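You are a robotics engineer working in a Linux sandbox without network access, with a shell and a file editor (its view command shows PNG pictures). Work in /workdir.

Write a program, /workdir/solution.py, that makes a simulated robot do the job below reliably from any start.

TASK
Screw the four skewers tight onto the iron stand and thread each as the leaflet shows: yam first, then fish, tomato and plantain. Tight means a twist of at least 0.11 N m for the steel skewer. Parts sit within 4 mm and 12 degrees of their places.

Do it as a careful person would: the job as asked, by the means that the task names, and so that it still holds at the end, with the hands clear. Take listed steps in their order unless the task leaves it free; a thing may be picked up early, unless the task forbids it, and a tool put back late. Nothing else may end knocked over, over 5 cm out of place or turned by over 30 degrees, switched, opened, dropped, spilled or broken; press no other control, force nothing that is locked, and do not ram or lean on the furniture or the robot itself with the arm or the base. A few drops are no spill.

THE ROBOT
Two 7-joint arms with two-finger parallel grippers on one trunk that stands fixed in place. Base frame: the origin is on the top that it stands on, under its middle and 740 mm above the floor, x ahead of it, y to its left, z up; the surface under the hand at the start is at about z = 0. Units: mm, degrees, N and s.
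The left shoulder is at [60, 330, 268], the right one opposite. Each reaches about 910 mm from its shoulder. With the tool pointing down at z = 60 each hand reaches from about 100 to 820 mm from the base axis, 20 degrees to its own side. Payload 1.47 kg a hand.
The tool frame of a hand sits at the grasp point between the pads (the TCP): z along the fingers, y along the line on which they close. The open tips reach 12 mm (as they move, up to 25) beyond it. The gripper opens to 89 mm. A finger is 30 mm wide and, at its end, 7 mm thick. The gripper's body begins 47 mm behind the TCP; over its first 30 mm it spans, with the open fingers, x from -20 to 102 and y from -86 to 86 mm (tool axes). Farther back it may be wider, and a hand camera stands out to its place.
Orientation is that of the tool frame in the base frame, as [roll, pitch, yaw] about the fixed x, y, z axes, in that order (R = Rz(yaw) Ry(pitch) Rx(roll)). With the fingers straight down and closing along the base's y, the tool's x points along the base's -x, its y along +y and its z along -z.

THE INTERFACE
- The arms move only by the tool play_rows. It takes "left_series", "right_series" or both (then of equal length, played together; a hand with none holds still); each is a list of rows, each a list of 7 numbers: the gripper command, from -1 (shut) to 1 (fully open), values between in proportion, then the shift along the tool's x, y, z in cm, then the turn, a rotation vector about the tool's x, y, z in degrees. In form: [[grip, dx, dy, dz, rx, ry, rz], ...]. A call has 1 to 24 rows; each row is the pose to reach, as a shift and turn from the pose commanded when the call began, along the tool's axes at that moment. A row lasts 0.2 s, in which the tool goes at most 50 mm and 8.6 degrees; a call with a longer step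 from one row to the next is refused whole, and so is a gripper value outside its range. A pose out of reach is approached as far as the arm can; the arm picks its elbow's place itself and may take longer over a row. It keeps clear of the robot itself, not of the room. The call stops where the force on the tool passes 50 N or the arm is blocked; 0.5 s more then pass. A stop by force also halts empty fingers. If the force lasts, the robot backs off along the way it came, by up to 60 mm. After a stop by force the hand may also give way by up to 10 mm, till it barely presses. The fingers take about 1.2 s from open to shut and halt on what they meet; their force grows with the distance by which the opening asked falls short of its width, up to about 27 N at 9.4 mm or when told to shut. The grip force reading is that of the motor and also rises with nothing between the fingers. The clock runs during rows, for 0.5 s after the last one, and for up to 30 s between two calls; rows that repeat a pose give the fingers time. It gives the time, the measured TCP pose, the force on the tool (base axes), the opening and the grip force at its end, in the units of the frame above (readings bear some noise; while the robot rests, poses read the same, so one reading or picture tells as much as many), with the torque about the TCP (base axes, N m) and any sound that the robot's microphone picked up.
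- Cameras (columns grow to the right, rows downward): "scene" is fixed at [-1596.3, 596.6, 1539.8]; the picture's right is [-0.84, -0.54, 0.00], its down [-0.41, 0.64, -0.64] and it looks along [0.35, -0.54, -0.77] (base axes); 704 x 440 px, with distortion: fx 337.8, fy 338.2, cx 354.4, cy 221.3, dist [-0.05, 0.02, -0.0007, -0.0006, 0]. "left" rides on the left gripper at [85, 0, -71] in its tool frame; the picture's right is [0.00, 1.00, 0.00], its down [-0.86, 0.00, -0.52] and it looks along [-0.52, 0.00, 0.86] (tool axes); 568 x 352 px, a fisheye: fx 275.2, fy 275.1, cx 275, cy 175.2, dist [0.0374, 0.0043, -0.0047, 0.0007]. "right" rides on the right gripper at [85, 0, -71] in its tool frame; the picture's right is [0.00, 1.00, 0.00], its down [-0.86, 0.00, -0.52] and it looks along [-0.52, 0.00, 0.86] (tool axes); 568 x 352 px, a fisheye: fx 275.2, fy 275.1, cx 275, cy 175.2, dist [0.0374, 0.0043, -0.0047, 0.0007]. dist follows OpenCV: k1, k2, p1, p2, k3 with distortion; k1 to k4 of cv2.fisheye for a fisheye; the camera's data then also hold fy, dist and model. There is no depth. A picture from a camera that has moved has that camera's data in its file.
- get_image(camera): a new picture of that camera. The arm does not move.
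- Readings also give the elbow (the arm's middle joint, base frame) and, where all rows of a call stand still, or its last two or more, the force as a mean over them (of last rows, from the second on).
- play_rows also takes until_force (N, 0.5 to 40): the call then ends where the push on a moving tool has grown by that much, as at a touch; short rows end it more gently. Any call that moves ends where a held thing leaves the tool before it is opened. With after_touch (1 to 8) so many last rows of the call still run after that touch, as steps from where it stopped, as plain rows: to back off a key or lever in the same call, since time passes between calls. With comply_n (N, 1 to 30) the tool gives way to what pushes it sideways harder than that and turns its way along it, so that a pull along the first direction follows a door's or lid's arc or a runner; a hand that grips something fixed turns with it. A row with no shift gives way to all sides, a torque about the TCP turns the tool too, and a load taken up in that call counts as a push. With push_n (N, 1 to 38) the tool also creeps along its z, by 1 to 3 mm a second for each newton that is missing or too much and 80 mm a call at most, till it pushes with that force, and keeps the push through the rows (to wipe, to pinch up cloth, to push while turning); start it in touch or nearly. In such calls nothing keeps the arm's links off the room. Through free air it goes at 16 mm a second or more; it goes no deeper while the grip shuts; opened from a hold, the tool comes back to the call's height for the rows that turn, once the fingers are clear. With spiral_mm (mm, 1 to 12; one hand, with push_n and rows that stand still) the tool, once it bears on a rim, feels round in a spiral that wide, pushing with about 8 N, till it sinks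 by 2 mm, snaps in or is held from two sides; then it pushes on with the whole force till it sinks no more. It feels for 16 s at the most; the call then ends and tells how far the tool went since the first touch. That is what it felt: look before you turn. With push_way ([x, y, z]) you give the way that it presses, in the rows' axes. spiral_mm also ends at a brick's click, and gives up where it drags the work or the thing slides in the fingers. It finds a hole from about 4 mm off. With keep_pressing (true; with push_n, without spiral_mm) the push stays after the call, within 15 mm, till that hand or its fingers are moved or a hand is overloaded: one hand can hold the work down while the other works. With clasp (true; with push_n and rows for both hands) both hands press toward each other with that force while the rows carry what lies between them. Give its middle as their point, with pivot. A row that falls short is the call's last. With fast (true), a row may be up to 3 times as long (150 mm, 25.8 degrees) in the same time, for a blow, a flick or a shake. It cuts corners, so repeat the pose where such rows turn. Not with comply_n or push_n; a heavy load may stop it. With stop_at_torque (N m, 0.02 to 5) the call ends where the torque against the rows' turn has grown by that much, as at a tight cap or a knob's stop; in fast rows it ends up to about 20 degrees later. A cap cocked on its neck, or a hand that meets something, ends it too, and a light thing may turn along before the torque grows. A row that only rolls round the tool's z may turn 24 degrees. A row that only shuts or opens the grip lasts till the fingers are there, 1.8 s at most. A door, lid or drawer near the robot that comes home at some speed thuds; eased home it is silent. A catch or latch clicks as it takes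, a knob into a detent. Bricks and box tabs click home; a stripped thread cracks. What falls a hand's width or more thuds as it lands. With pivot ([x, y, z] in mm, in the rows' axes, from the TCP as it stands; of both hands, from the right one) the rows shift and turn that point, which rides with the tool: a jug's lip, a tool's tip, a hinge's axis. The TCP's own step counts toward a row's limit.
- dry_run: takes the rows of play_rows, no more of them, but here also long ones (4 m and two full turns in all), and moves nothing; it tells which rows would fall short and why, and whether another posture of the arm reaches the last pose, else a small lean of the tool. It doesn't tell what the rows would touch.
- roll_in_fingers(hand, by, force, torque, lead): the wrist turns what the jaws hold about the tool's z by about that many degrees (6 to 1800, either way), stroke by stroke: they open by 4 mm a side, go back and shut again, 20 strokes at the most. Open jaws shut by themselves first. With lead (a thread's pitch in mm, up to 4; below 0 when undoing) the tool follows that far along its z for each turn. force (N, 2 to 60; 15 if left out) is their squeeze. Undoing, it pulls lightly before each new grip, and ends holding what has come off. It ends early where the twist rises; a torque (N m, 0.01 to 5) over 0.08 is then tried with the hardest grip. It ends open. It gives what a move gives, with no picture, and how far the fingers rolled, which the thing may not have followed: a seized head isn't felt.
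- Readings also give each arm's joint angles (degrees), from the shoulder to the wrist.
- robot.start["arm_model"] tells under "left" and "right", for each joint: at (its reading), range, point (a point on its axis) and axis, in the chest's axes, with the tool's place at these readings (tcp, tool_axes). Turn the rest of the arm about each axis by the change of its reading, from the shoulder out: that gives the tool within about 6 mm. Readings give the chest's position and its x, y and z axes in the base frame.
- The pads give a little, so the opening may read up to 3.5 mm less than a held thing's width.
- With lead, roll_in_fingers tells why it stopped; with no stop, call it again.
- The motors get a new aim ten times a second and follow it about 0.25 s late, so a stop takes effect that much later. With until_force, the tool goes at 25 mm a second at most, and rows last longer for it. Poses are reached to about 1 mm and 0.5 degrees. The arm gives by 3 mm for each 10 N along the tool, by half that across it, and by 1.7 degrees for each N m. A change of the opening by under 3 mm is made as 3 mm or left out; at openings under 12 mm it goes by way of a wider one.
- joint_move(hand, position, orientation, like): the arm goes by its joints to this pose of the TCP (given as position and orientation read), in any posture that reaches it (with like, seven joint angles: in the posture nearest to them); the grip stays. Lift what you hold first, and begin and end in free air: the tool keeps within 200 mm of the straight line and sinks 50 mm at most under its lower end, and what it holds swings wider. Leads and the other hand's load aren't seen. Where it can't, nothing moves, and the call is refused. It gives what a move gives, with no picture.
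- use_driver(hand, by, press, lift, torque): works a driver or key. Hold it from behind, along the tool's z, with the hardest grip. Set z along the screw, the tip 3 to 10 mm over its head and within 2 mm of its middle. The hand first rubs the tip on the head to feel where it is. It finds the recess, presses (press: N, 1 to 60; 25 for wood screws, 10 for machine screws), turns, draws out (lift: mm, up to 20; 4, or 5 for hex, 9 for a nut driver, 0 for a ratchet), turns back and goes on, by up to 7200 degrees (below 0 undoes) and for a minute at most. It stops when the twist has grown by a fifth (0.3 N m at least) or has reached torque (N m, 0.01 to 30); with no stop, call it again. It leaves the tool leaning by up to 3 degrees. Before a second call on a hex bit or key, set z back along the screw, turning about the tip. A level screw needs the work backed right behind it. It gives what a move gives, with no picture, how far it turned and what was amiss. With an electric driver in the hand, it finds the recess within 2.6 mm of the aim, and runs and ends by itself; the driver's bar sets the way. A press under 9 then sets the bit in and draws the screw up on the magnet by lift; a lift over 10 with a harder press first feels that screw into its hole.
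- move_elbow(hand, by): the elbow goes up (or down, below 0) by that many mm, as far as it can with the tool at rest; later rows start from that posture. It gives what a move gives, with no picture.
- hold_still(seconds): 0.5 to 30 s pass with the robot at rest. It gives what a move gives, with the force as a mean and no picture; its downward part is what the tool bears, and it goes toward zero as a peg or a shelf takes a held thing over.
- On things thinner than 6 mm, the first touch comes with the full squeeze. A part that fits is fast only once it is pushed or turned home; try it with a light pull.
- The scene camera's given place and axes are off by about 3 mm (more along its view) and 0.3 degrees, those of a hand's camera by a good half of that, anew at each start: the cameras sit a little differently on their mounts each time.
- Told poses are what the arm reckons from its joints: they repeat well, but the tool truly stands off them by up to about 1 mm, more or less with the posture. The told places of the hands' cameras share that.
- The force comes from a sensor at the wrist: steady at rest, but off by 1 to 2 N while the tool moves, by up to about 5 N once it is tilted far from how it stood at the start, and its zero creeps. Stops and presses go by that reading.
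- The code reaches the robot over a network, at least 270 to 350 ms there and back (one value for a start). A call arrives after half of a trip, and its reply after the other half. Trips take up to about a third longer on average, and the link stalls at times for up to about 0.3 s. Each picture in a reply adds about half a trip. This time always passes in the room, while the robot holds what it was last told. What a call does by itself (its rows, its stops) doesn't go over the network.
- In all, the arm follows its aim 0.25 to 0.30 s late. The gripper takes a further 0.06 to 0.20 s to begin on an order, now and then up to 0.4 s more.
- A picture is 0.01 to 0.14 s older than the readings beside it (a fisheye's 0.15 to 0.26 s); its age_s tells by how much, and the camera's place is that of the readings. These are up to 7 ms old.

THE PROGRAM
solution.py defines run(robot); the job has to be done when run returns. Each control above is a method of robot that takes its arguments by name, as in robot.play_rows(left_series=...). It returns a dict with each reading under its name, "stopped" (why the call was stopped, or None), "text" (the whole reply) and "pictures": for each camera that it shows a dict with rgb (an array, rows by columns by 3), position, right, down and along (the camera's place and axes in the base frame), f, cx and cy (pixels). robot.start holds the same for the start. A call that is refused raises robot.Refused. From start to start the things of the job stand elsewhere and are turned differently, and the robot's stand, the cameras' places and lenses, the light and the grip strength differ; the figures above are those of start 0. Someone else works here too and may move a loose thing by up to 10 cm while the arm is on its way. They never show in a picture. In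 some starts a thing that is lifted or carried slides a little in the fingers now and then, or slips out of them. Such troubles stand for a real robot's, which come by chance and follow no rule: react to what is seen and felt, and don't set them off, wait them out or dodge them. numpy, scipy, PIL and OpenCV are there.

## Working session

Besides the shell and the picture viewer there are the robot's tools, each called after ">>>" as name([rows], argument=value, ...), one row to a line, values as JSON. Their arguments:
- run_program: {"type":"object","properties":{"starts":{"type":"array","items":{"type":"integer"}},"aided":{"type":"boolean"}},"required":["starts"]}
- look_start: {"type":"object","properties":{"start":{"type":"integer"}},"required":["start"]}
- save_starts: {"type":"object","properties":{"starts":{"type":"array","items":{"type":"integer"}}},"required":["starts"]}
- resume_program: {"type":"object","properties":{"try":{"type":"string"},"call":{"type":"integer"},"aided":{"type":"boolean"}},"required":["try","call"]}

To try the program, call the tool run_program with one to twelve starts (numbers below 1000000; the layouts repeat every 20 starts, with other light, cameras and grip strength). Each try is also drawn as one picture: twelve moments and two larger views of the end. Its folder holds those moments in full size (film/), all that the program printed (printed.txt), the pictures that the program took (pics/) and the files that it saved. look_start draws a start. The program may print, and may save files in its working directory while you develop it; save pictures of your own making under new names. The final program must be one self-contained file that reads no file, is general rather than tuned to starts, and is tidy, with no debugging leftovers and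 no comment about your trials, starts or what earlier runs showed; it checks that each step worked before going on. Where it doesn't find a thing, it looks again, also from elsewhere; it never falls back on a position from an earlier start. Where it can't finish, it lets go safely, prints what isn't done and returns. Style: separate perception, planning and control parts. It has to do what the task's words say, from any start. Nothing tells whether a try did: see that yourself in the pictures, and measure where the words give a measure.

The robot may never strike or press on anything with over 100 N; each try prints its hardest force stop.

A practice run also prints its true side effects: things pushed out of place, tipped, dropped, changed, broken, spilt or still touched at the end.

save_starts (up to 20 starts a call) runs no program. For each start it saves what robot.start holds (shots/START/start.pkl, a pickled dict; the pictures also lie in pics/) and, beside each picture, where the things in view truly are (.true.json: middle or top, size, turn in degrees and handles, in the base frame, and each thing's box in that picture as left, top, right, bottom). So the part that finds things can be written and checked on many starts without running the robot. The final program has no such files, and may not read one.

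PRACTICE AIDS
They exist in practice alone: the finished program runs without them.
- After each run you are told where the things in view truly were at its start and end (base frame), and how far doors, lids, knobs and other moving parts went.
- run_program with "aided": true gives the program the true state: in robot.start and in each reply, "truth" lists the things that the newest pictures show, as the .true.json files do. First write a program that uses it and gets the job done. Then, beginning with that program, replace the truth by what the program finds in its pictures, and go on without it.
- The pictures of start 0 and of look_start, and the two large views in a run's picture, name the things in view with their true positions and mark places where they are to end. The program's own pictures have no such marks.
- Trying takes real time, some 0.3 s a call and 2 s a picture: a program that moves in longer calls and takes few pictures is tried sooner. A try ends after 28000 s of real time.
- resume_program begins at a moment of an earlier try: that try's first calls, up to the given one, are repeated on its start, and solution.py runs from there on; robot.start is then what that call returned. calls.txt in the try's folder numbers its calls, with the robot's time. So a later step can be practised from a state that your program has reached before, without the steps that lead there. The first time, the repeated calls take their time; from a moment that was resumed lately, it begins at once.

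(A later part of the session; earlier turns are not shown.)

>>> run_program(starts=[300,307,309,312,313,314,315,316,317,305], aided=true)

```text
start 300: the program crashed; ended at 130 s after 63 calls; force stops 0; side effects: none; picture: runs/015_start300/film.png
truly, at the start (base frame, mm): iron skewer stand middle [247.0, -154.0, 13.0], turned -84.0 degrees; yam chunk middle [209.0, 202.0, 15.0], turned -90.0 degrees; fish chunk middle [198.0, -312.0, 15.0], turned -90.0 degrees; cherry tomato middle [198.0, -378.0, 17.0], turned -90.0 degrees; plantain chunk middle [273.0, 202.0, 14.0], turned -90.0 degrees; yam chunk middle [209.0, 144.0, 15.0], turned -90.0 degrees; fish chunk middle [256.0, -312.0, 15.0], turned -90.0 degrees; cherry tomato middle [256.0, -378.0, 17.0], turned -90.0 degrees; plantain chunk middle [273.0, 144.0, 14.0], turned -90.0 degrees; yam chunk middle [209.0, 86.0, 15.0], turned -90.0 degrees; fish chunk middle [314.0, -312.0, 15.0], turned -90.0 degrees; cherry tomato middle [314.0, -378.0, 17.0], turned -90.0 degrees; plantain chunk middle [273.0, 86.0, 14.0], turned -90.0 degrees; yam chunk middle [209.0, 28.0, 15.0], turned -90.0 degrees; fish chunk middle [372.0, -312.0, 15.0], turned -90.0 degrees; cherry tomato middle [372.0, -378.0, 17.0], turned -90.0 degrees
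truly, at the end (base frame, mm): iron skewer stand middle [247.0, -154.0, 13.0], turned -84.0 degrees; fish chunk middle [198.0, -312.0, 15.0], turned -90.0 degrees; cherry tomato middle [198.0, -378.0, 17.0], turned -90.0 degrees; fish chunk middle [256.0, -312.0, 15.0], turned -90.0 degrees; cherry tomato middle [256.0, -378.0, 17.0], turned -90.0 degrees; fish chunk middle [314.0, -312.0, 15.0], turned -90.0 degrees; cherry tomato middle [314.0, -378.0, 17.0], turned -90.0 degrees; yam chunk middle [208.0, 29.0, 15.0], turned -90.0 degrees; fish chunk middle [372.0, -312.0, 15.0], turned -90.0 degrees; cherry tomato middle [372.0, -378.0, 17.0], turned -90.0 degrees; steel skewer middle [213.0, -197.0, 78.0], turned -67.0 degrees; beige tray middle [285.0, -345.0, 7.0], turned -90.0 degrees; orange napkin middle [414.0, -575.0, 19.0], its own corners [[476.0, -540.0, 18.0], [509.0, -661.0, 21.0], [394.0, -695.0, 1.0], [337.0, -470.0, 1.0]], 38% lying open; skewer leaflet middle [555.0, -195.0, 133.0], turned -88.0 degrees; teal tray middle [274.0, 116.0, 7.0], turned -90.0 degrees
Traceback (most recent call last):
  File "solution.py", line 46, in run
    try: job(robot)
         ~~~^^^^^^^
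  File "solution.py", line 143, in job
    go(L, *pose(phi, 165)); shot(L, 'tilt_high', at=A.tolist()); go(L, *pose(phi, 45), step=25); out = []
                            ~~~~^^^^^^^^^^^^^^^^^^^^^^^^^^^^^^^
  File "solution.py", line 56, in shot
    META.append(dict(tag=tag, side=a.side, p=a.mp.tolist(), R=a.mR.tolist(), gap=a.gap, q=a.last[a.side + '_joint angles'], truth=[{k: t[k] for k in ('name', 'centre', 'yaw', 'tilt')} for t in r['truth']], **kw))
                                                                                                                                       ~^^^
KeyError: 'yaw'

start 307: the program ran to its end; ended at 909 s after 497 calls; force stops 0; side effects: none; picture: runs/015_start307/film.png
truly, at the start (base frame, mm): iron skewer stand middle [267.0, -183.0, 13.0], turned 77.0 degrees; yam chunk middle [209.0, 152.0, 15.0], turned -90.0 degrees; fish chunk middle [196.0, -357.0, 15.0], turned -91.0 degrees; cherry tomato middle [195.0, -423.0, 17.0], turned -91.0 degrees; plantain chunk middle [273.0, 152.0, 14.0], turned -90.0 degrees; yam chunk middle [209.0, 94.0, 15.0], turned -90.0 degrees; fish chunk middle [254.0, -358.0, 15.0], turned -91.0 degrees; cherry tomato middle [252.0, -424.0, 17.0], turned -91.0 degrees; plantain chunk middle [273.0, 94.0, 14.0], turned -90.0 degrees; yam chunk middle [209.0, 36.0, 15.0], turned -90.0 degrees; fish chunk middle [312.0, -359.0, 15.0], turned -91.0 degrees; cherry tomato middle [310.0, -425.0, 17.0], turned -91.0 degrees; plantain chunk middle [273.0, 36.0, 14.0], turned -90.0 degrees; yam chunk middle [209.0, -22.0, 15.0], turned -90.0 degrees; fish chunk middle [370.0, -360.0, 15.0], turned -91.0 degrees; cherry tomato middle [368.0, -426.0, 17.0], turned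 -91.0 degrees
truly, at the end (base frame, mm): iron skewer stand middle [267.0, -183.0, 13.0], turned 76.0 degrees; yam chunk middle [314.0, -154.0, 43.0], turned -103.0 degrees; fish chunk middle [314.0, -155.0, 65.0], turned -103.0 degrees; cherry tomato middle [314.0, -155.0, 88.0], turned -113.0 degrees; plantain chunk middle [238.0, -136.0, 110.0], turned -103.0 degrees; yam chunk middle [238.0, -135.0, 43.0], turned -104.0 degrees; fish chunk middle [239.0, -136.0, 65.0], turned -104.0 degrees; cherry tomato middle [238.0, -136.0, 88.0], turned -105.0 degrees; plantain chunk middle [295.0, -230.0, 110.0], turned -104.0 degrees; yam chunk middle [295.0, -229.0, 43.0], turned -105.0 degrees; fish chunk middle [296.0, -230.0, 65.0], turned -103.0 degrees; cherry tomato middle [296.0, -230.0, 88.0], turned -102.0 degrees; plantain chunk middle [219.0, -211.0, 110.0], turned -103.0 degrees; yam chunk middle [220.0, -211.0, 43.0], turned -104.0 degrees; fish chunk middle [221.0, -212.0, 65.0], turned -101.0 degrees; cherry tomato middle [220.0, -211.0, 88.0], turned -105.0 degrees

start 309: the program ran to its end; ended at 1187 s after 678 calls; force stops 0; side effects: none; picture: runs/015_start309/film.png
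truly, at the start (base frame, mm): iron skewer stand middle [248.0, -93.0, 13.0], turned -83.0 degrees; yam chunk middle [209.0, 252.0, 15.0], turned -90.0 degrees; fish chunk middle [198.0, -262.0, 15.0], turned -90.0 degrees; cherry tomato middle [198.0, -328.0, 17.0], turned -90.0 degrees; plantain chunk middle [273.0, 252.0, 14.0], turned -90.0 degrees; yam chunk middle [209.0, 194.0, 15.0], turned -90.0 degrees; fish chunk middle [256.0, -262.0, 15.0], turned -90.0 degrees; cherry tomato middle [256.0, -328.0, 17.0], turned -90.0 degrees; plantain chunk middle [273.0, 194.0, 14.0], turned -90.0 degrees; yam chunk middle [209.0, 136.0, 15.0], turned -90.0 degrees; fish chunk middle [314.0, -262.0, 15.0], turned -90.0 degrees; cherry tomato middle [314.0, -328.0, 17.0], turned -90.0 degrees; plantain chunk middle [273.0, 136.0, 14.0], turned -90.0 degrees; yam chunk middle [209.0, 78.0, 15.0], turned -90.0 degrees; fish chunk middle [372.0, -262.0, 15.0], turned -90.0 degrees; cherry tomato middle [372.0, -328.0, 17.0], turned -90.0 degrees
truly, at the end (base frame, mm): iron skewer stand middle [248.0, -92.0, 13.0], turned -83.0 degrees; yam chunk middle [208.0, 253.0, 15.0], turned -90.0 degrees; fish chunk middle [282.0, -48.0, 43.0], turned -84.0 degrees; cherry tomato middle [282.0, -48.0, 66.0], turned -86.0 degrees; plantain chunk middle [272.0, 253.0, 14.0], turned -90.0 degrees; yam chunk middle [208.0, 195.0, 15.0], turned -90.0 degrees; fish chunk middle [205.0, -58.0, 43.0], turned -82.0 degrees; cherry tomato middle [205.0, -58.0, 66.0], turned -81.0 degrees; plantain chunk middle [292.0, -127.0, 110.0], turned -83.0 degrees; yam chunk middle [291.0, -125.0, 43.0], turned -83.0 degrees; fish chunk middle [291.0, -126.0, 65.0], turned -81.0 degrees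; cherry tomato middle [292.0, -126.0, 88.0], turned -83.0 degrees; plantain chunk middle [214.0, -136.0, 110.0], turned -83.0 degrees; yam chunk middle [214.0, -135.0, 43.0], turned -84.0 degrees; fish chunk middle [214.0, -135.0, 65.0], turned -86.0 degrees; cherry tomato middle [214.0, -135.0, 88.0], turned -83.0 degrees

start 312: the program crashed; ended at 126 s after 63 calls; force stops 0; side effects: none; picture: runs/015_start312/film.png
truly, at the start (base frame, mm): iron skewer stand middle [265.0, -154.0, 13.0], turned -94.0 degrees; yam chunk middle [203.0, 201.0, 15.0], turned -90.0 degrees; fish chunk middle [198.0, -312.0, 15.0], turned -90.0 degrees; cherry tomato middle [198.0, -378.0, 17.0], turned -90.0 degrees; plantain chunk middle [267.0, 201.0, 14.0], turned -90.0 degrees; yam chunk middle [203.0, 143.0, 15.0], turned -90.0 degrees; fish chunk middle [256.0, -312.0, 15.0], turned -90.0 degrees; cherry tomato middle [256.0, -378.0, 17.0], turned -90.0 degrees; plantain chunk middle [267.0, 143.0, 14.0], turned -90.0 degrees; yam chunk middle [202.0, 85.0, 15.0], turned -90.0 degrees; fish chunk middle [314.0, -312.0, 15.0], turned -90.0 degrees; cherry tomato middle [314.0, -378.0, 17.0], turned -90.0 degrees; plantain chunk middle [266.0, 85.0, 14.0], turned -90.0 degrees; yam chunk middle [202.0, 27.0, 15.0], turned -90.0 degrees; fish chunk middle [372.0, -312.0, 15.0], turned -90.0 degrees; cherry tomato middle [372.0, -378.0, 17.0], turned -90.0 degrees
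truly, at the end (base frame, mm): iron skewer stand middle [265.0, -154.0, 13.0], turned -94.0 degrees; fish chunk middle [198.0, -312.0, 15.0], turned -90.0 degrees; cherry tomato middle [198.0, -378.0, 17.0], turned -90.0 degrees; fish chunk middle [256.0, -312.0, 15.0], turned -90.0 degrees; cherry tomato middle [256.0, -378.0, 17.0], turned -90.0 degrees; yam chunk middle [202.0, 85.0, 15.0], turned -90.0 degrees; fish chunk middle [314.0, -312.0, 15.0], turned -90.0 degrees; cherry tomato middle [314.0, -378.0, 17.0], turned -90.0 degrees; yam chunk middle [202.0, 27.0, 15.0], turned -90.0 degrees; fish chunk middle [372.0, -312.0, 15.0], turned -90.0 degrees; cherry tomato middle [372.0, -378.0, 17.0], turned -90.0 degrees; steel skewer middle [223.0, -190.0, 78.0], turned -66.0 degrees; beige tray middle [285.0, -345.0, 7.0], turned -90.0 degrees; orange napkin middle [414.0, -575.0, 19.0], its own corners [[476.0, -540.0, 18.0], [509.0, -661.0, 21.0], [394.0, -695.0, 1.0], [337.0, -470.0, 1.0]], 38% lying open; skewer leaflet middle [543.0, -122.0, 133.0], turned -92.0 degrees; teal tray middle [269.0, 114.0, 7.0], turned -90.0 degrees
Traceback (most recent call last):
  File "solution.py", line 46, in run
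    try: job(robot)
         ~~~^^^^^^^
  File "solution.py", line 143, in job
    go(L, *pose(phi, 165)); shot(L, 'tilt_high', at=A.tolist()); go(L, *pose(phi, 45), step=25); out = []
                            ~~~~^^^^^^^^^^^^^^^^^^^^^^^^^^^^^^^
  File "solution.py", line 56, in shot
    META.append(dict(tag=tag, side=a.side, p=a.mp.tolist(), R=a.mR.tolist(), gap=a.gap, q=a.last[a.side + '_joint angles'], truth=[{k: t[k] for k in ('name', 'centre', 'yaw', 'tilt')} for t in r['truth']], **kw))
                                                                                                                                       ~^^^
KeyError: 'yaw'

start 313: the program ran to its end; ended at 878 s after 470 calls; force stops 0; side effects: none; picture: runs/015_start313/film.png
truly, at the start (base frame, mm): iron skewer stand middle [363.0, -196.0, 13.0], turned 8.0 degrees; yam chunk middle [260.0, 150.0, 15.0], turned -89.0 degrees; fish chunk middle [251.0, -362.0, 15.0], turned -91.0 degrees; cherry tomato middle [250.0, -428.0, 17.0], turned -91.0 degrees; plantain chunk middle [324.0, 150.0, 14.0], turned -89.0 degrees; yam chunk middle [260.0, 92.0, 15.0], turned -89.0 degrees; fish chunk middle [309.0, -363.0, 15.0], turned -91.0 degrees; cherry tomato middle [308.0, -429.0, 17.0], turned -91.0 degrees; plantain chunk middle [324.0, 92.0, 14.0], turned -89.0 degrees; yam chunk middle [261.0, 34.0, 15.0], turned -89.0 degrees; fish chunk middle [367.0, -364.0, 15.0], turned -91.0 degrees; cherry tomato middle [366.0, -430.0, 17.0], turned -91.0 degrees; plantain chunk middle [325.0, 34.0, 14.0], turned -89.0 degrees; yam chunk middle [262.0, -24.0, 15.0], turned -89.0 degrees; fish chunk middle [425.0, -365.0, 15.0], turned -91.0 degrees; cherry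 tomato middle [424.0, -431.0, 17.0], turned -91.0 degrees
truly, at the end (base frame, mm): iron skewer stand middle [363.0, -196.0, 13.0], turned 8.0 degrees; yam chunk middle [396.0, -152.0, 43.0], turned -82.0 degrees; fish chunk middle [396.0, -152.0, 65.0], turned -82.0 degrees; cherry tomato middle [396.0, -152.0, 88.0], turned -83.0 degrees; plantain chunk middle [319.0, -162.0, 110.0], turned -81.0 degrees; yam chunk middle [319.0, -162.0, 43.0], turned -82.0 degrees; fish chunk middle [319.0, -163.0, 65.0], turned -82.0 degrees; cherry tomato middle [319.0, -163.0, 88.0], turned -84.0 degrees; plantain chunk middle [407.0, -229.0, 110.0], turned -81.0 degrees; yam chunk middle [407.0, -229.0, 43.0], turned -82.0 degrees; fish chunk middle [407.0, -230.0, 65.0], turned -82.0 degrees; cherry tomato middle [407.0, -229.0, 88.0], turned -84.0 degrees; plantain chunk middle [330.0, -240.0, 110.0], turned -81.0 degrees; yam chunk middle [330.0, -240.0, 43.0], turned -82.0 degrees; fish chunk middle [330.0, -239.0, 65.0], turned -82.0 degrees; cherry tomato middle [329.0, -240.0, 88.0], turned -83.0 degrees

start 314: the program ran to its end; ended at 971 s after 535 calls; force stops 0; side effects: none; picture: runs/015_start314/film.png
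truly, at the start (base frame, mm): iron skewer stand middle [361.0, -190.0, 13.0], turned -94.0 degrees; yam chunk middle [250.0, 146.0, 15.0], turned -86.0 degrees; fish chunk middle [247.0, -363.0, 15.0], turned -94.0 degrees; cherry tomato middle [242.0, -429.0, 17.0], turned -94.0 degrees; plantain chunk middle [313.0, 150.0, 14.0], turned -86.0 degrees; yam chunk middle [253.0, 88.0, 15.0], turned -86.0 degrees; fish chunk middle [305.0, -368.0, 15.0], turned -94.0 degrees; cherry tomato middle [300.0, -434.0, 17.0], turned -94.0 degrees; plantain chunk middle [317.0, 92.0, 14.0], turned -86.0 degrees; yam chunk middle [257.0, 30.0, 15.0], turned -86.0 degrees; fish chunk middle [362.0, -372.0, 15.0], turned -94.0 degrees; cherry tomato middle [357.0, -438.0, 17.0], turned -94.0 degrees; plantain chunk middle [321.0, 34.0, 14.0], turned -86.0 degrees; yam chunk middle [261.0, -28.0, 15.0], turned -86.0 degrees; fish chunk middle [420.0, -377.0, 15.0], turned -94.0 degrees; cherry tomato middle [415.0, -442.0, 17.0], turned -94.0 degrees
truly, at the end (base frame, mm): iron skewer stand middle [365.0, -235.0, 13.0], turned -77.0 degrees; yam chunk middle [250.0, 146.0, 15.0], turned -86.0 degrees; fish chunk middle [394.0, -189.0, 43.0], turned -77.0 degrees; cherry tomato middle [394.0, -188.0, 66.0], turned -80.0 degrees; plantain chunk middle [318.0, -206.0, 110.0], turned 5.0 degrees; yam chunk middle [412.0, -264.0, 43.0], turned -75.0 degrees; fish chunk middle [319.0, -206.0, 65.0], turned -77.0 degrees; cherry tomato middle [319.0, -207.0, 88.0], turned -82.0 degrees; plantain chunk middle [412.0, -264.0, 110.0], turned -81.0 degrees; yam chunk middle [319.0, -206.0, 43.0], turned -74.0 degrees; fish chunk middle [412.0, -264.0, 65.0], turned -77.0 degrees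; cherry tomato middle [412.0, -264.0, 88.0], turned -81.0 degrees; plantain chunk middle [335.0, -281.0, 110.0], turned -74.0 degrees; yam chunk middle [335.0, -281.0, 43.0], turned -70.0 degrees; fish chunk middle [335.0, -281.0, 65.0], turned -77.0 degrees; cherry tomato middle [335.0, -281.0, 88.0], turned -81.0 degrees

start 315: the program ran to its end; ended at 893 s after 487 calls; force stops 0; side effects: none; picture: runs/015_start315/film.png
truly, at the start (base frame, mm): iron skewer stand middle [326.0, -195.0, 13.0], turned -85.0 degrees; yam chunk middle [259.0, 152.0, 15.0], turned -90.0 degrees; fish chunk middle [248.0, -362.0, 15.0], turned -90.0 degrees; cherry tomato middle [248.0, -428.0, 17.0], turned -90.0 degrees; plantain chunk middle [323.0, 152.0, 14.0], turned -90.0 degrees; yam chunk middle [259.0, 94.0, 15.0], turned -90.0 degrees; fish chunk middle [306.0, -362.0, 15.0], turned -90.0 degrees; cherry tomato middle [306.0, -428.0, 17.0], turned -90.0 degrees; plantain chunk middle [323.0, 94.0, 14.0], turned -90.0 degrees; yam chunk middle [259.0, 36.0, 15.0], turned -90.0 degrees; fish chunk middle [364.0, -362.0, 15.0], turned -90.0 degrees; cherry tomato middle [364.0, -428.0, 17.0], turned -90.0 degrees; plantain chunk middle [323.0, 36.0, 14.0], turned -90.0 degrees; yam chunk middle [259.0, -22.0, 15.0], turned -90.0 degrees; fish chunk middle [422.0, -362.0, 15.0], turned -90.0 degrees; cherry tomato middle [422.0, -428.0, 17.0], turned -90.0 degrees
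truly, at the end (base frame, mm): iron skewer stand middle [326.0, -194.0, 13.0], turned -85.0 degrees; yam chunk middle [360.0, -151.0, 43.0], turned -85.0 degrees; fish chunk middle [362.0, -152.0, 65.0], turned -85.0 degrees; cherry tomato middle [361.0, -152.0, 88.0], turned -85.0 degrees; plantain chunk middle [284.0, -159.0, 110.0], turned -85.0 degrees; yam chunk middle [283.0, -159.0, 43.0], turned -84.0 degrees; fish chunk middle [284.0, -158.0, 65.0], turned -86.0 degrees; cherry tomato middle [284.0, -158.0, 88.0], turned -85.0 degrees; plantain chunk middle [368.0, -230.0, 110.0], turned -80.0 degrees; yam chunk middle [368.0, -229.0, 43.0], turned -85.0 degrees; fish chunk middle [368.0, -229.0, 65.0], turned -85.0 degrees; cherry tomato middle [368.0, -229.0, 88.0], turned -86.0 degrees; plantain chunk middle [291.0, -236.0, 110.0], turned -85.0 degrees; yam chunk middle [291.0, -237.0, 43.0], turned -83.0 degrees; fish chunk middle [290.0, -237.0, 65.0], turned -84.0 degrees; cherry tomato middle [290.0, -236.0, 88.0], turned -85.0 degrees

start 316: the program ran to its end; ended at 867 s after 475 calls; force stops 0; side effects: none; picture: runs/015_start316/film.png
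truly, at the start (base frame, mm): iron skewer stand middle [304.0, -191.0, 13.0], turned -82.0 degrees; yam chunk middle [259.0, 152.0, 15.0], turned -90.0 degrees; fish chunk middle [248.0, -362.0, 15.0], turned -90.0 degrees; cherry tomato middle [248.0, -428.0, 17.0], turned -90.0 degrees; plantain chunk middle [323.0, 152.0, 14.0], turned -90.0 degrees; yam chunk middle [259.0, 94.0, 15.0], turned -90.0 degrees; fish chunk middle [306.0, -362.0, 15.0], turned -90.0 degrees; cherry tomato middle [306.0, -428.0, 17.0], turned -90.0 degrees; plantain chunk middle [323.0, 94.0, 14.0], turned -90.0 degrees; yam chunk middle [259.0, 36.0, 15.0], turned -90.0 degrees; fish chunk middle [364.0, -362.0, 15.0], turned -90.0 degrees; cherry tomato middle [364.0, -428.0, 17.0], turned -90.0 degrees; plantain chunk middle [323.0, 36.0, 14.0], turned -90.0 degrees; yam chunk middle [259.0, -22.0, 15.0], turned -90.0 degrees; fish chunk middle [422.0, -362.0, 15.0], turned -90.0 degrees; cherry tomato middle [422.0, -428.0, 17.0], turned -90.0 degrees
truly, at the end (base frame, mm): iron skewer stand middle [304.0, -191.0, 13.0], turned -82.0 degrees; yam chunk middle [336.0, -147.0, 43.0], turned -82.0 degrees; fish chunk middle [338.0, -146.0, 65.0], turned -86.0 degrees; cherry tomato middle [337.0, -147.0, 88.0], turned -82.0 degrees; plantain chunk middle [260.0, -158.0, 110.0], turned -81.0 degrees; yam chunk middle [260.0, -157.0, 43.0], turned -83.0 degrees; fish chunk middle [260.0, -156.0, 65.0], turned -83.0 degrees; cherry tomato middle [260.0, -158.0, 88.0], turned -82.0 degrees; plantain chunk middle [348.0, -223.0, 110.0], turned -82.0 degrees; yam chunk middle [348.0, -224.0, 43.0], turned -82.0 degrees; fish chunk middle [348.0, -224.0, 65.0], turned -84.0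 degrees; cherry tomato middle [348.0, -224.0, 88.0], turned -82.0 degrees; plantain chunk middle [271.0, -235.0, 110.0], turned -82.0 degrees; yam chunk middle [270.0, -234.0, 43.0], turned -82.0 degrees; fish chunk middle [270.0, -235.0, 65.0], turned -81.0 degrees; cherry tomato middle [271.0, -235.0, 88.0], turned -82.0 degrees

start 317: the program crashed; ended at 120 s after 63 calls; force stops 0; side effects: none; picture: runs/015_start317/film.png
truly, at the start (base frame, mm): iron skewer stand middle [349.0, -187.0, 13.0], turned 4.0 degrees; yam chunk middle [251.0, 153.0, 15.0], turned -88.0 degrees; fish chunk middle [243.0, -364.0, 15.0], turned -90.0 degrees; cherry tomato middle [243.0, -430.0, 17.0], turned -90.0 degrees; plantain chunk middle [315.0, 155.0, 14.0], turned -88.0 degrees; yam chunk middle [253.0, 95.0, 15.0], turned -88.0 degrees; fish chunk middle [301.0, -364.0, 15.0], turned -90.0 degrees; cherry tomato middle [301.0, -430.0, 17.0], turned -90.0 degrees; plantain chunk middle [317.0, 97.0, 14.0], turned -88.0 degrees; yam chunk middle [256.0, 37.0, 15.0], turned -88.0 degrees; fish chunk middle [359.0, -364.0, 15.0], turned -90.0 degrees; cherry tomato middle [359.0, -430.0, 17.0], turned -90.0 degrees; plantain chunk middle [329.0, 39.0, 14.0], turned -33.0 degrees; yam chunk middle [258.0, -21.0, 15.0], turned -88.0 degrees; fish chunk middle [417.0, -363.0, 15.0], turned -90.0 degrees; cherry tomato middle [417.0, -429.0, 17.0], turned -90.0 degrees
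truly, at the end (base frame, mm): iron skewer stand middle [349.0, -187.0, 13.0], turned 4.0 degrees; fish chunk middle [243.0, -364.0, 15.0], turned -90.0 degrees; cherry tomato middle [243.0, -430.0, 17.0], turned -90.0 degrees; fish chunk middle [301.0, -364.0, 15.0], turned -90.0 degrees; cherry tomato middle [301.0, -430.0, 17.0], turned -90.0 degrees; yam chunk middle [255.0, 37.0, 15.0], turned -88.0 degrees; fish chunk middle [359.0, -364.0, 15.0], turned -90.0 degrees; cherry tomato middle [359.0, -430.0, 17.0], turned -90.0 degrees; yam chunk middle [257.0, -21.0, 15.0], turned -88.0 degrees; fish chunk middle [417.0, -363.0, 15.0], turned -90.0 degrees; cherry tomato middle [417.0, -429.0, 17.0], turned -90.0 degrees; steel skewer middle [312.0, -229.0, 78.0], turned -64.0 degrees; beige tray middle [330.0, -397.0, 7.0], turned -90.0 degrees; orange napkin middle [464.0, -625.0, 19.0], its own corners [[527.0, -590.0, 18.0], [559.0, -711.0, 21.0], [444.0, -745.0, 1.0], [387.0, -520.0, 1.0]], 38% lying open; skewer leaflet middle [617.0, -145.0, 133.0], turned -92.0 degrees; teal tray middle [320.0, 69.0, 7.0], turned -88.0 degrees
Traceback (most recent call last):
  File "solution.py", line 46, in run
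    try: job(robot)
         ~~~^^^^^^^
  File "solution.py", line 143, in job
    go(L, *pose(phi, 165)); shot(L, 'tilt_high', at=A.tolist()); go(L, *pose(phi, 45), step=25); out = []
                            ~~~~^^^^^^^^^^^^^^^^^^^^^^^^^^^^^^^
  File "solution.py", line 56, in shot
    META.append(dict(tag=tag, side=a.side, p=a.mp.tolist(), R=a.mR.tolist(), gap=a.gap, q=a.last[a.side + '_joint angles'], truth=[{k: t[k] for k in ('name', 'centre', 'yaw', 'tilt')} for t in r['truth']], **kw))
                                                                                                                                       ~^^^
KeyError: 'yaw'

start 305: the program ran to its end; ended at 875 s after 476 calls; force stops 0; side effects: none; picture: runs/015_start305/film.png
truly, at the start (base frame, mm): iron skewer stand middle [324.0, -194.0, 13.0], turned -81.0 degrees; yam chunk middle [257.0, 154.0, 15.0], turned -89.0 degrees; fish chunk middle [251.0, -360.0, 15.0], turned -98.0 degrees; cherry tomato middle [242.0, -426.0, 17.0], turned -98.0 degrees; plantain chunk middle [321.0, 155.0, 14.0], turned -89.0 degrees; yam chunk middle [258.0, 96.0, 15.0], turned -89.0 degrees; fish chunk middle [309.0, -368.0, 15.0], turned -98.0 degrees; cherry tomato middle [300.0, -434.0, 17.0], turned -98.0 degrees; plantain chunk middle [322.0, 97.0, 14.0], turned -89.0 degrees; yam chunk middle [260.0, 38.0, 15.0], turned -89.0 degrees; fish chunk middle [366.0, -376.0, 15.0], turned -98.0 degrees; cherry tomato middle [357.0, -442.0, 17.0], turned -98.0 degrees; plantain chunk middle [341.0, 40.0, 14.0], turned 29.0 degrees; yam chunk middle [261.0, -20.0, 15.0], turned -89.0 degrees; fish chunk middle [424.0, -384.0, 15.0], turned -98.0 degrees; cherry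 tomato middle [415.0, -450.0, 17.0], turned -98.0 degrees
truly, at the end (base frame, mm): iron skewer stand middle [324.0, -193.0, 13.0], turned -81.0 degrees; yam chunk middle [357.0, -149.0, 43.0], turned -82.0 degrees; fish chunk middle [356.0, -149.0, 65.0], turned -81.0 degrees; cherry tomato middle [280.0, -161.0, 88.0], turned -90.0 degrees; plantain chunk middle [279.0, -160.0, 110.0], turned -79.0 degrees; yam chunk middle [280.0, -160.0, 43.0], turned -81.0 degrees; fish chunk middle [279.0, -160.0, 65.0], turned -80.0 degrees; cherry tomato middle [357.0, -148.0, 88.0], turned -90.0 degrees; plantain chunk middle [368.0, -225.0, 110.0], turned -80.0 degrees; yam chunk middle [368.0, -226.0, 43.0], turned -82.0 degrees; fish chunk middle [368.0, -226.0, 65.0], turned -81.0 degrees; cherry tomato middle [369.0, -225.0, 88.0], turned -90.0 degrees; plantain chunk middle [292.0, -238.0, 110.0], turned 39.0 degrees; yam chunk middle [292.0, -238.0, 43.0], turned -75.0 degrees; fish chunk middle [292.0, -237.0, 65.0], turned -81.0 degrees; cherry tomato middle [291.0, -238.0, 88.0], turned -89.0 degrees
```

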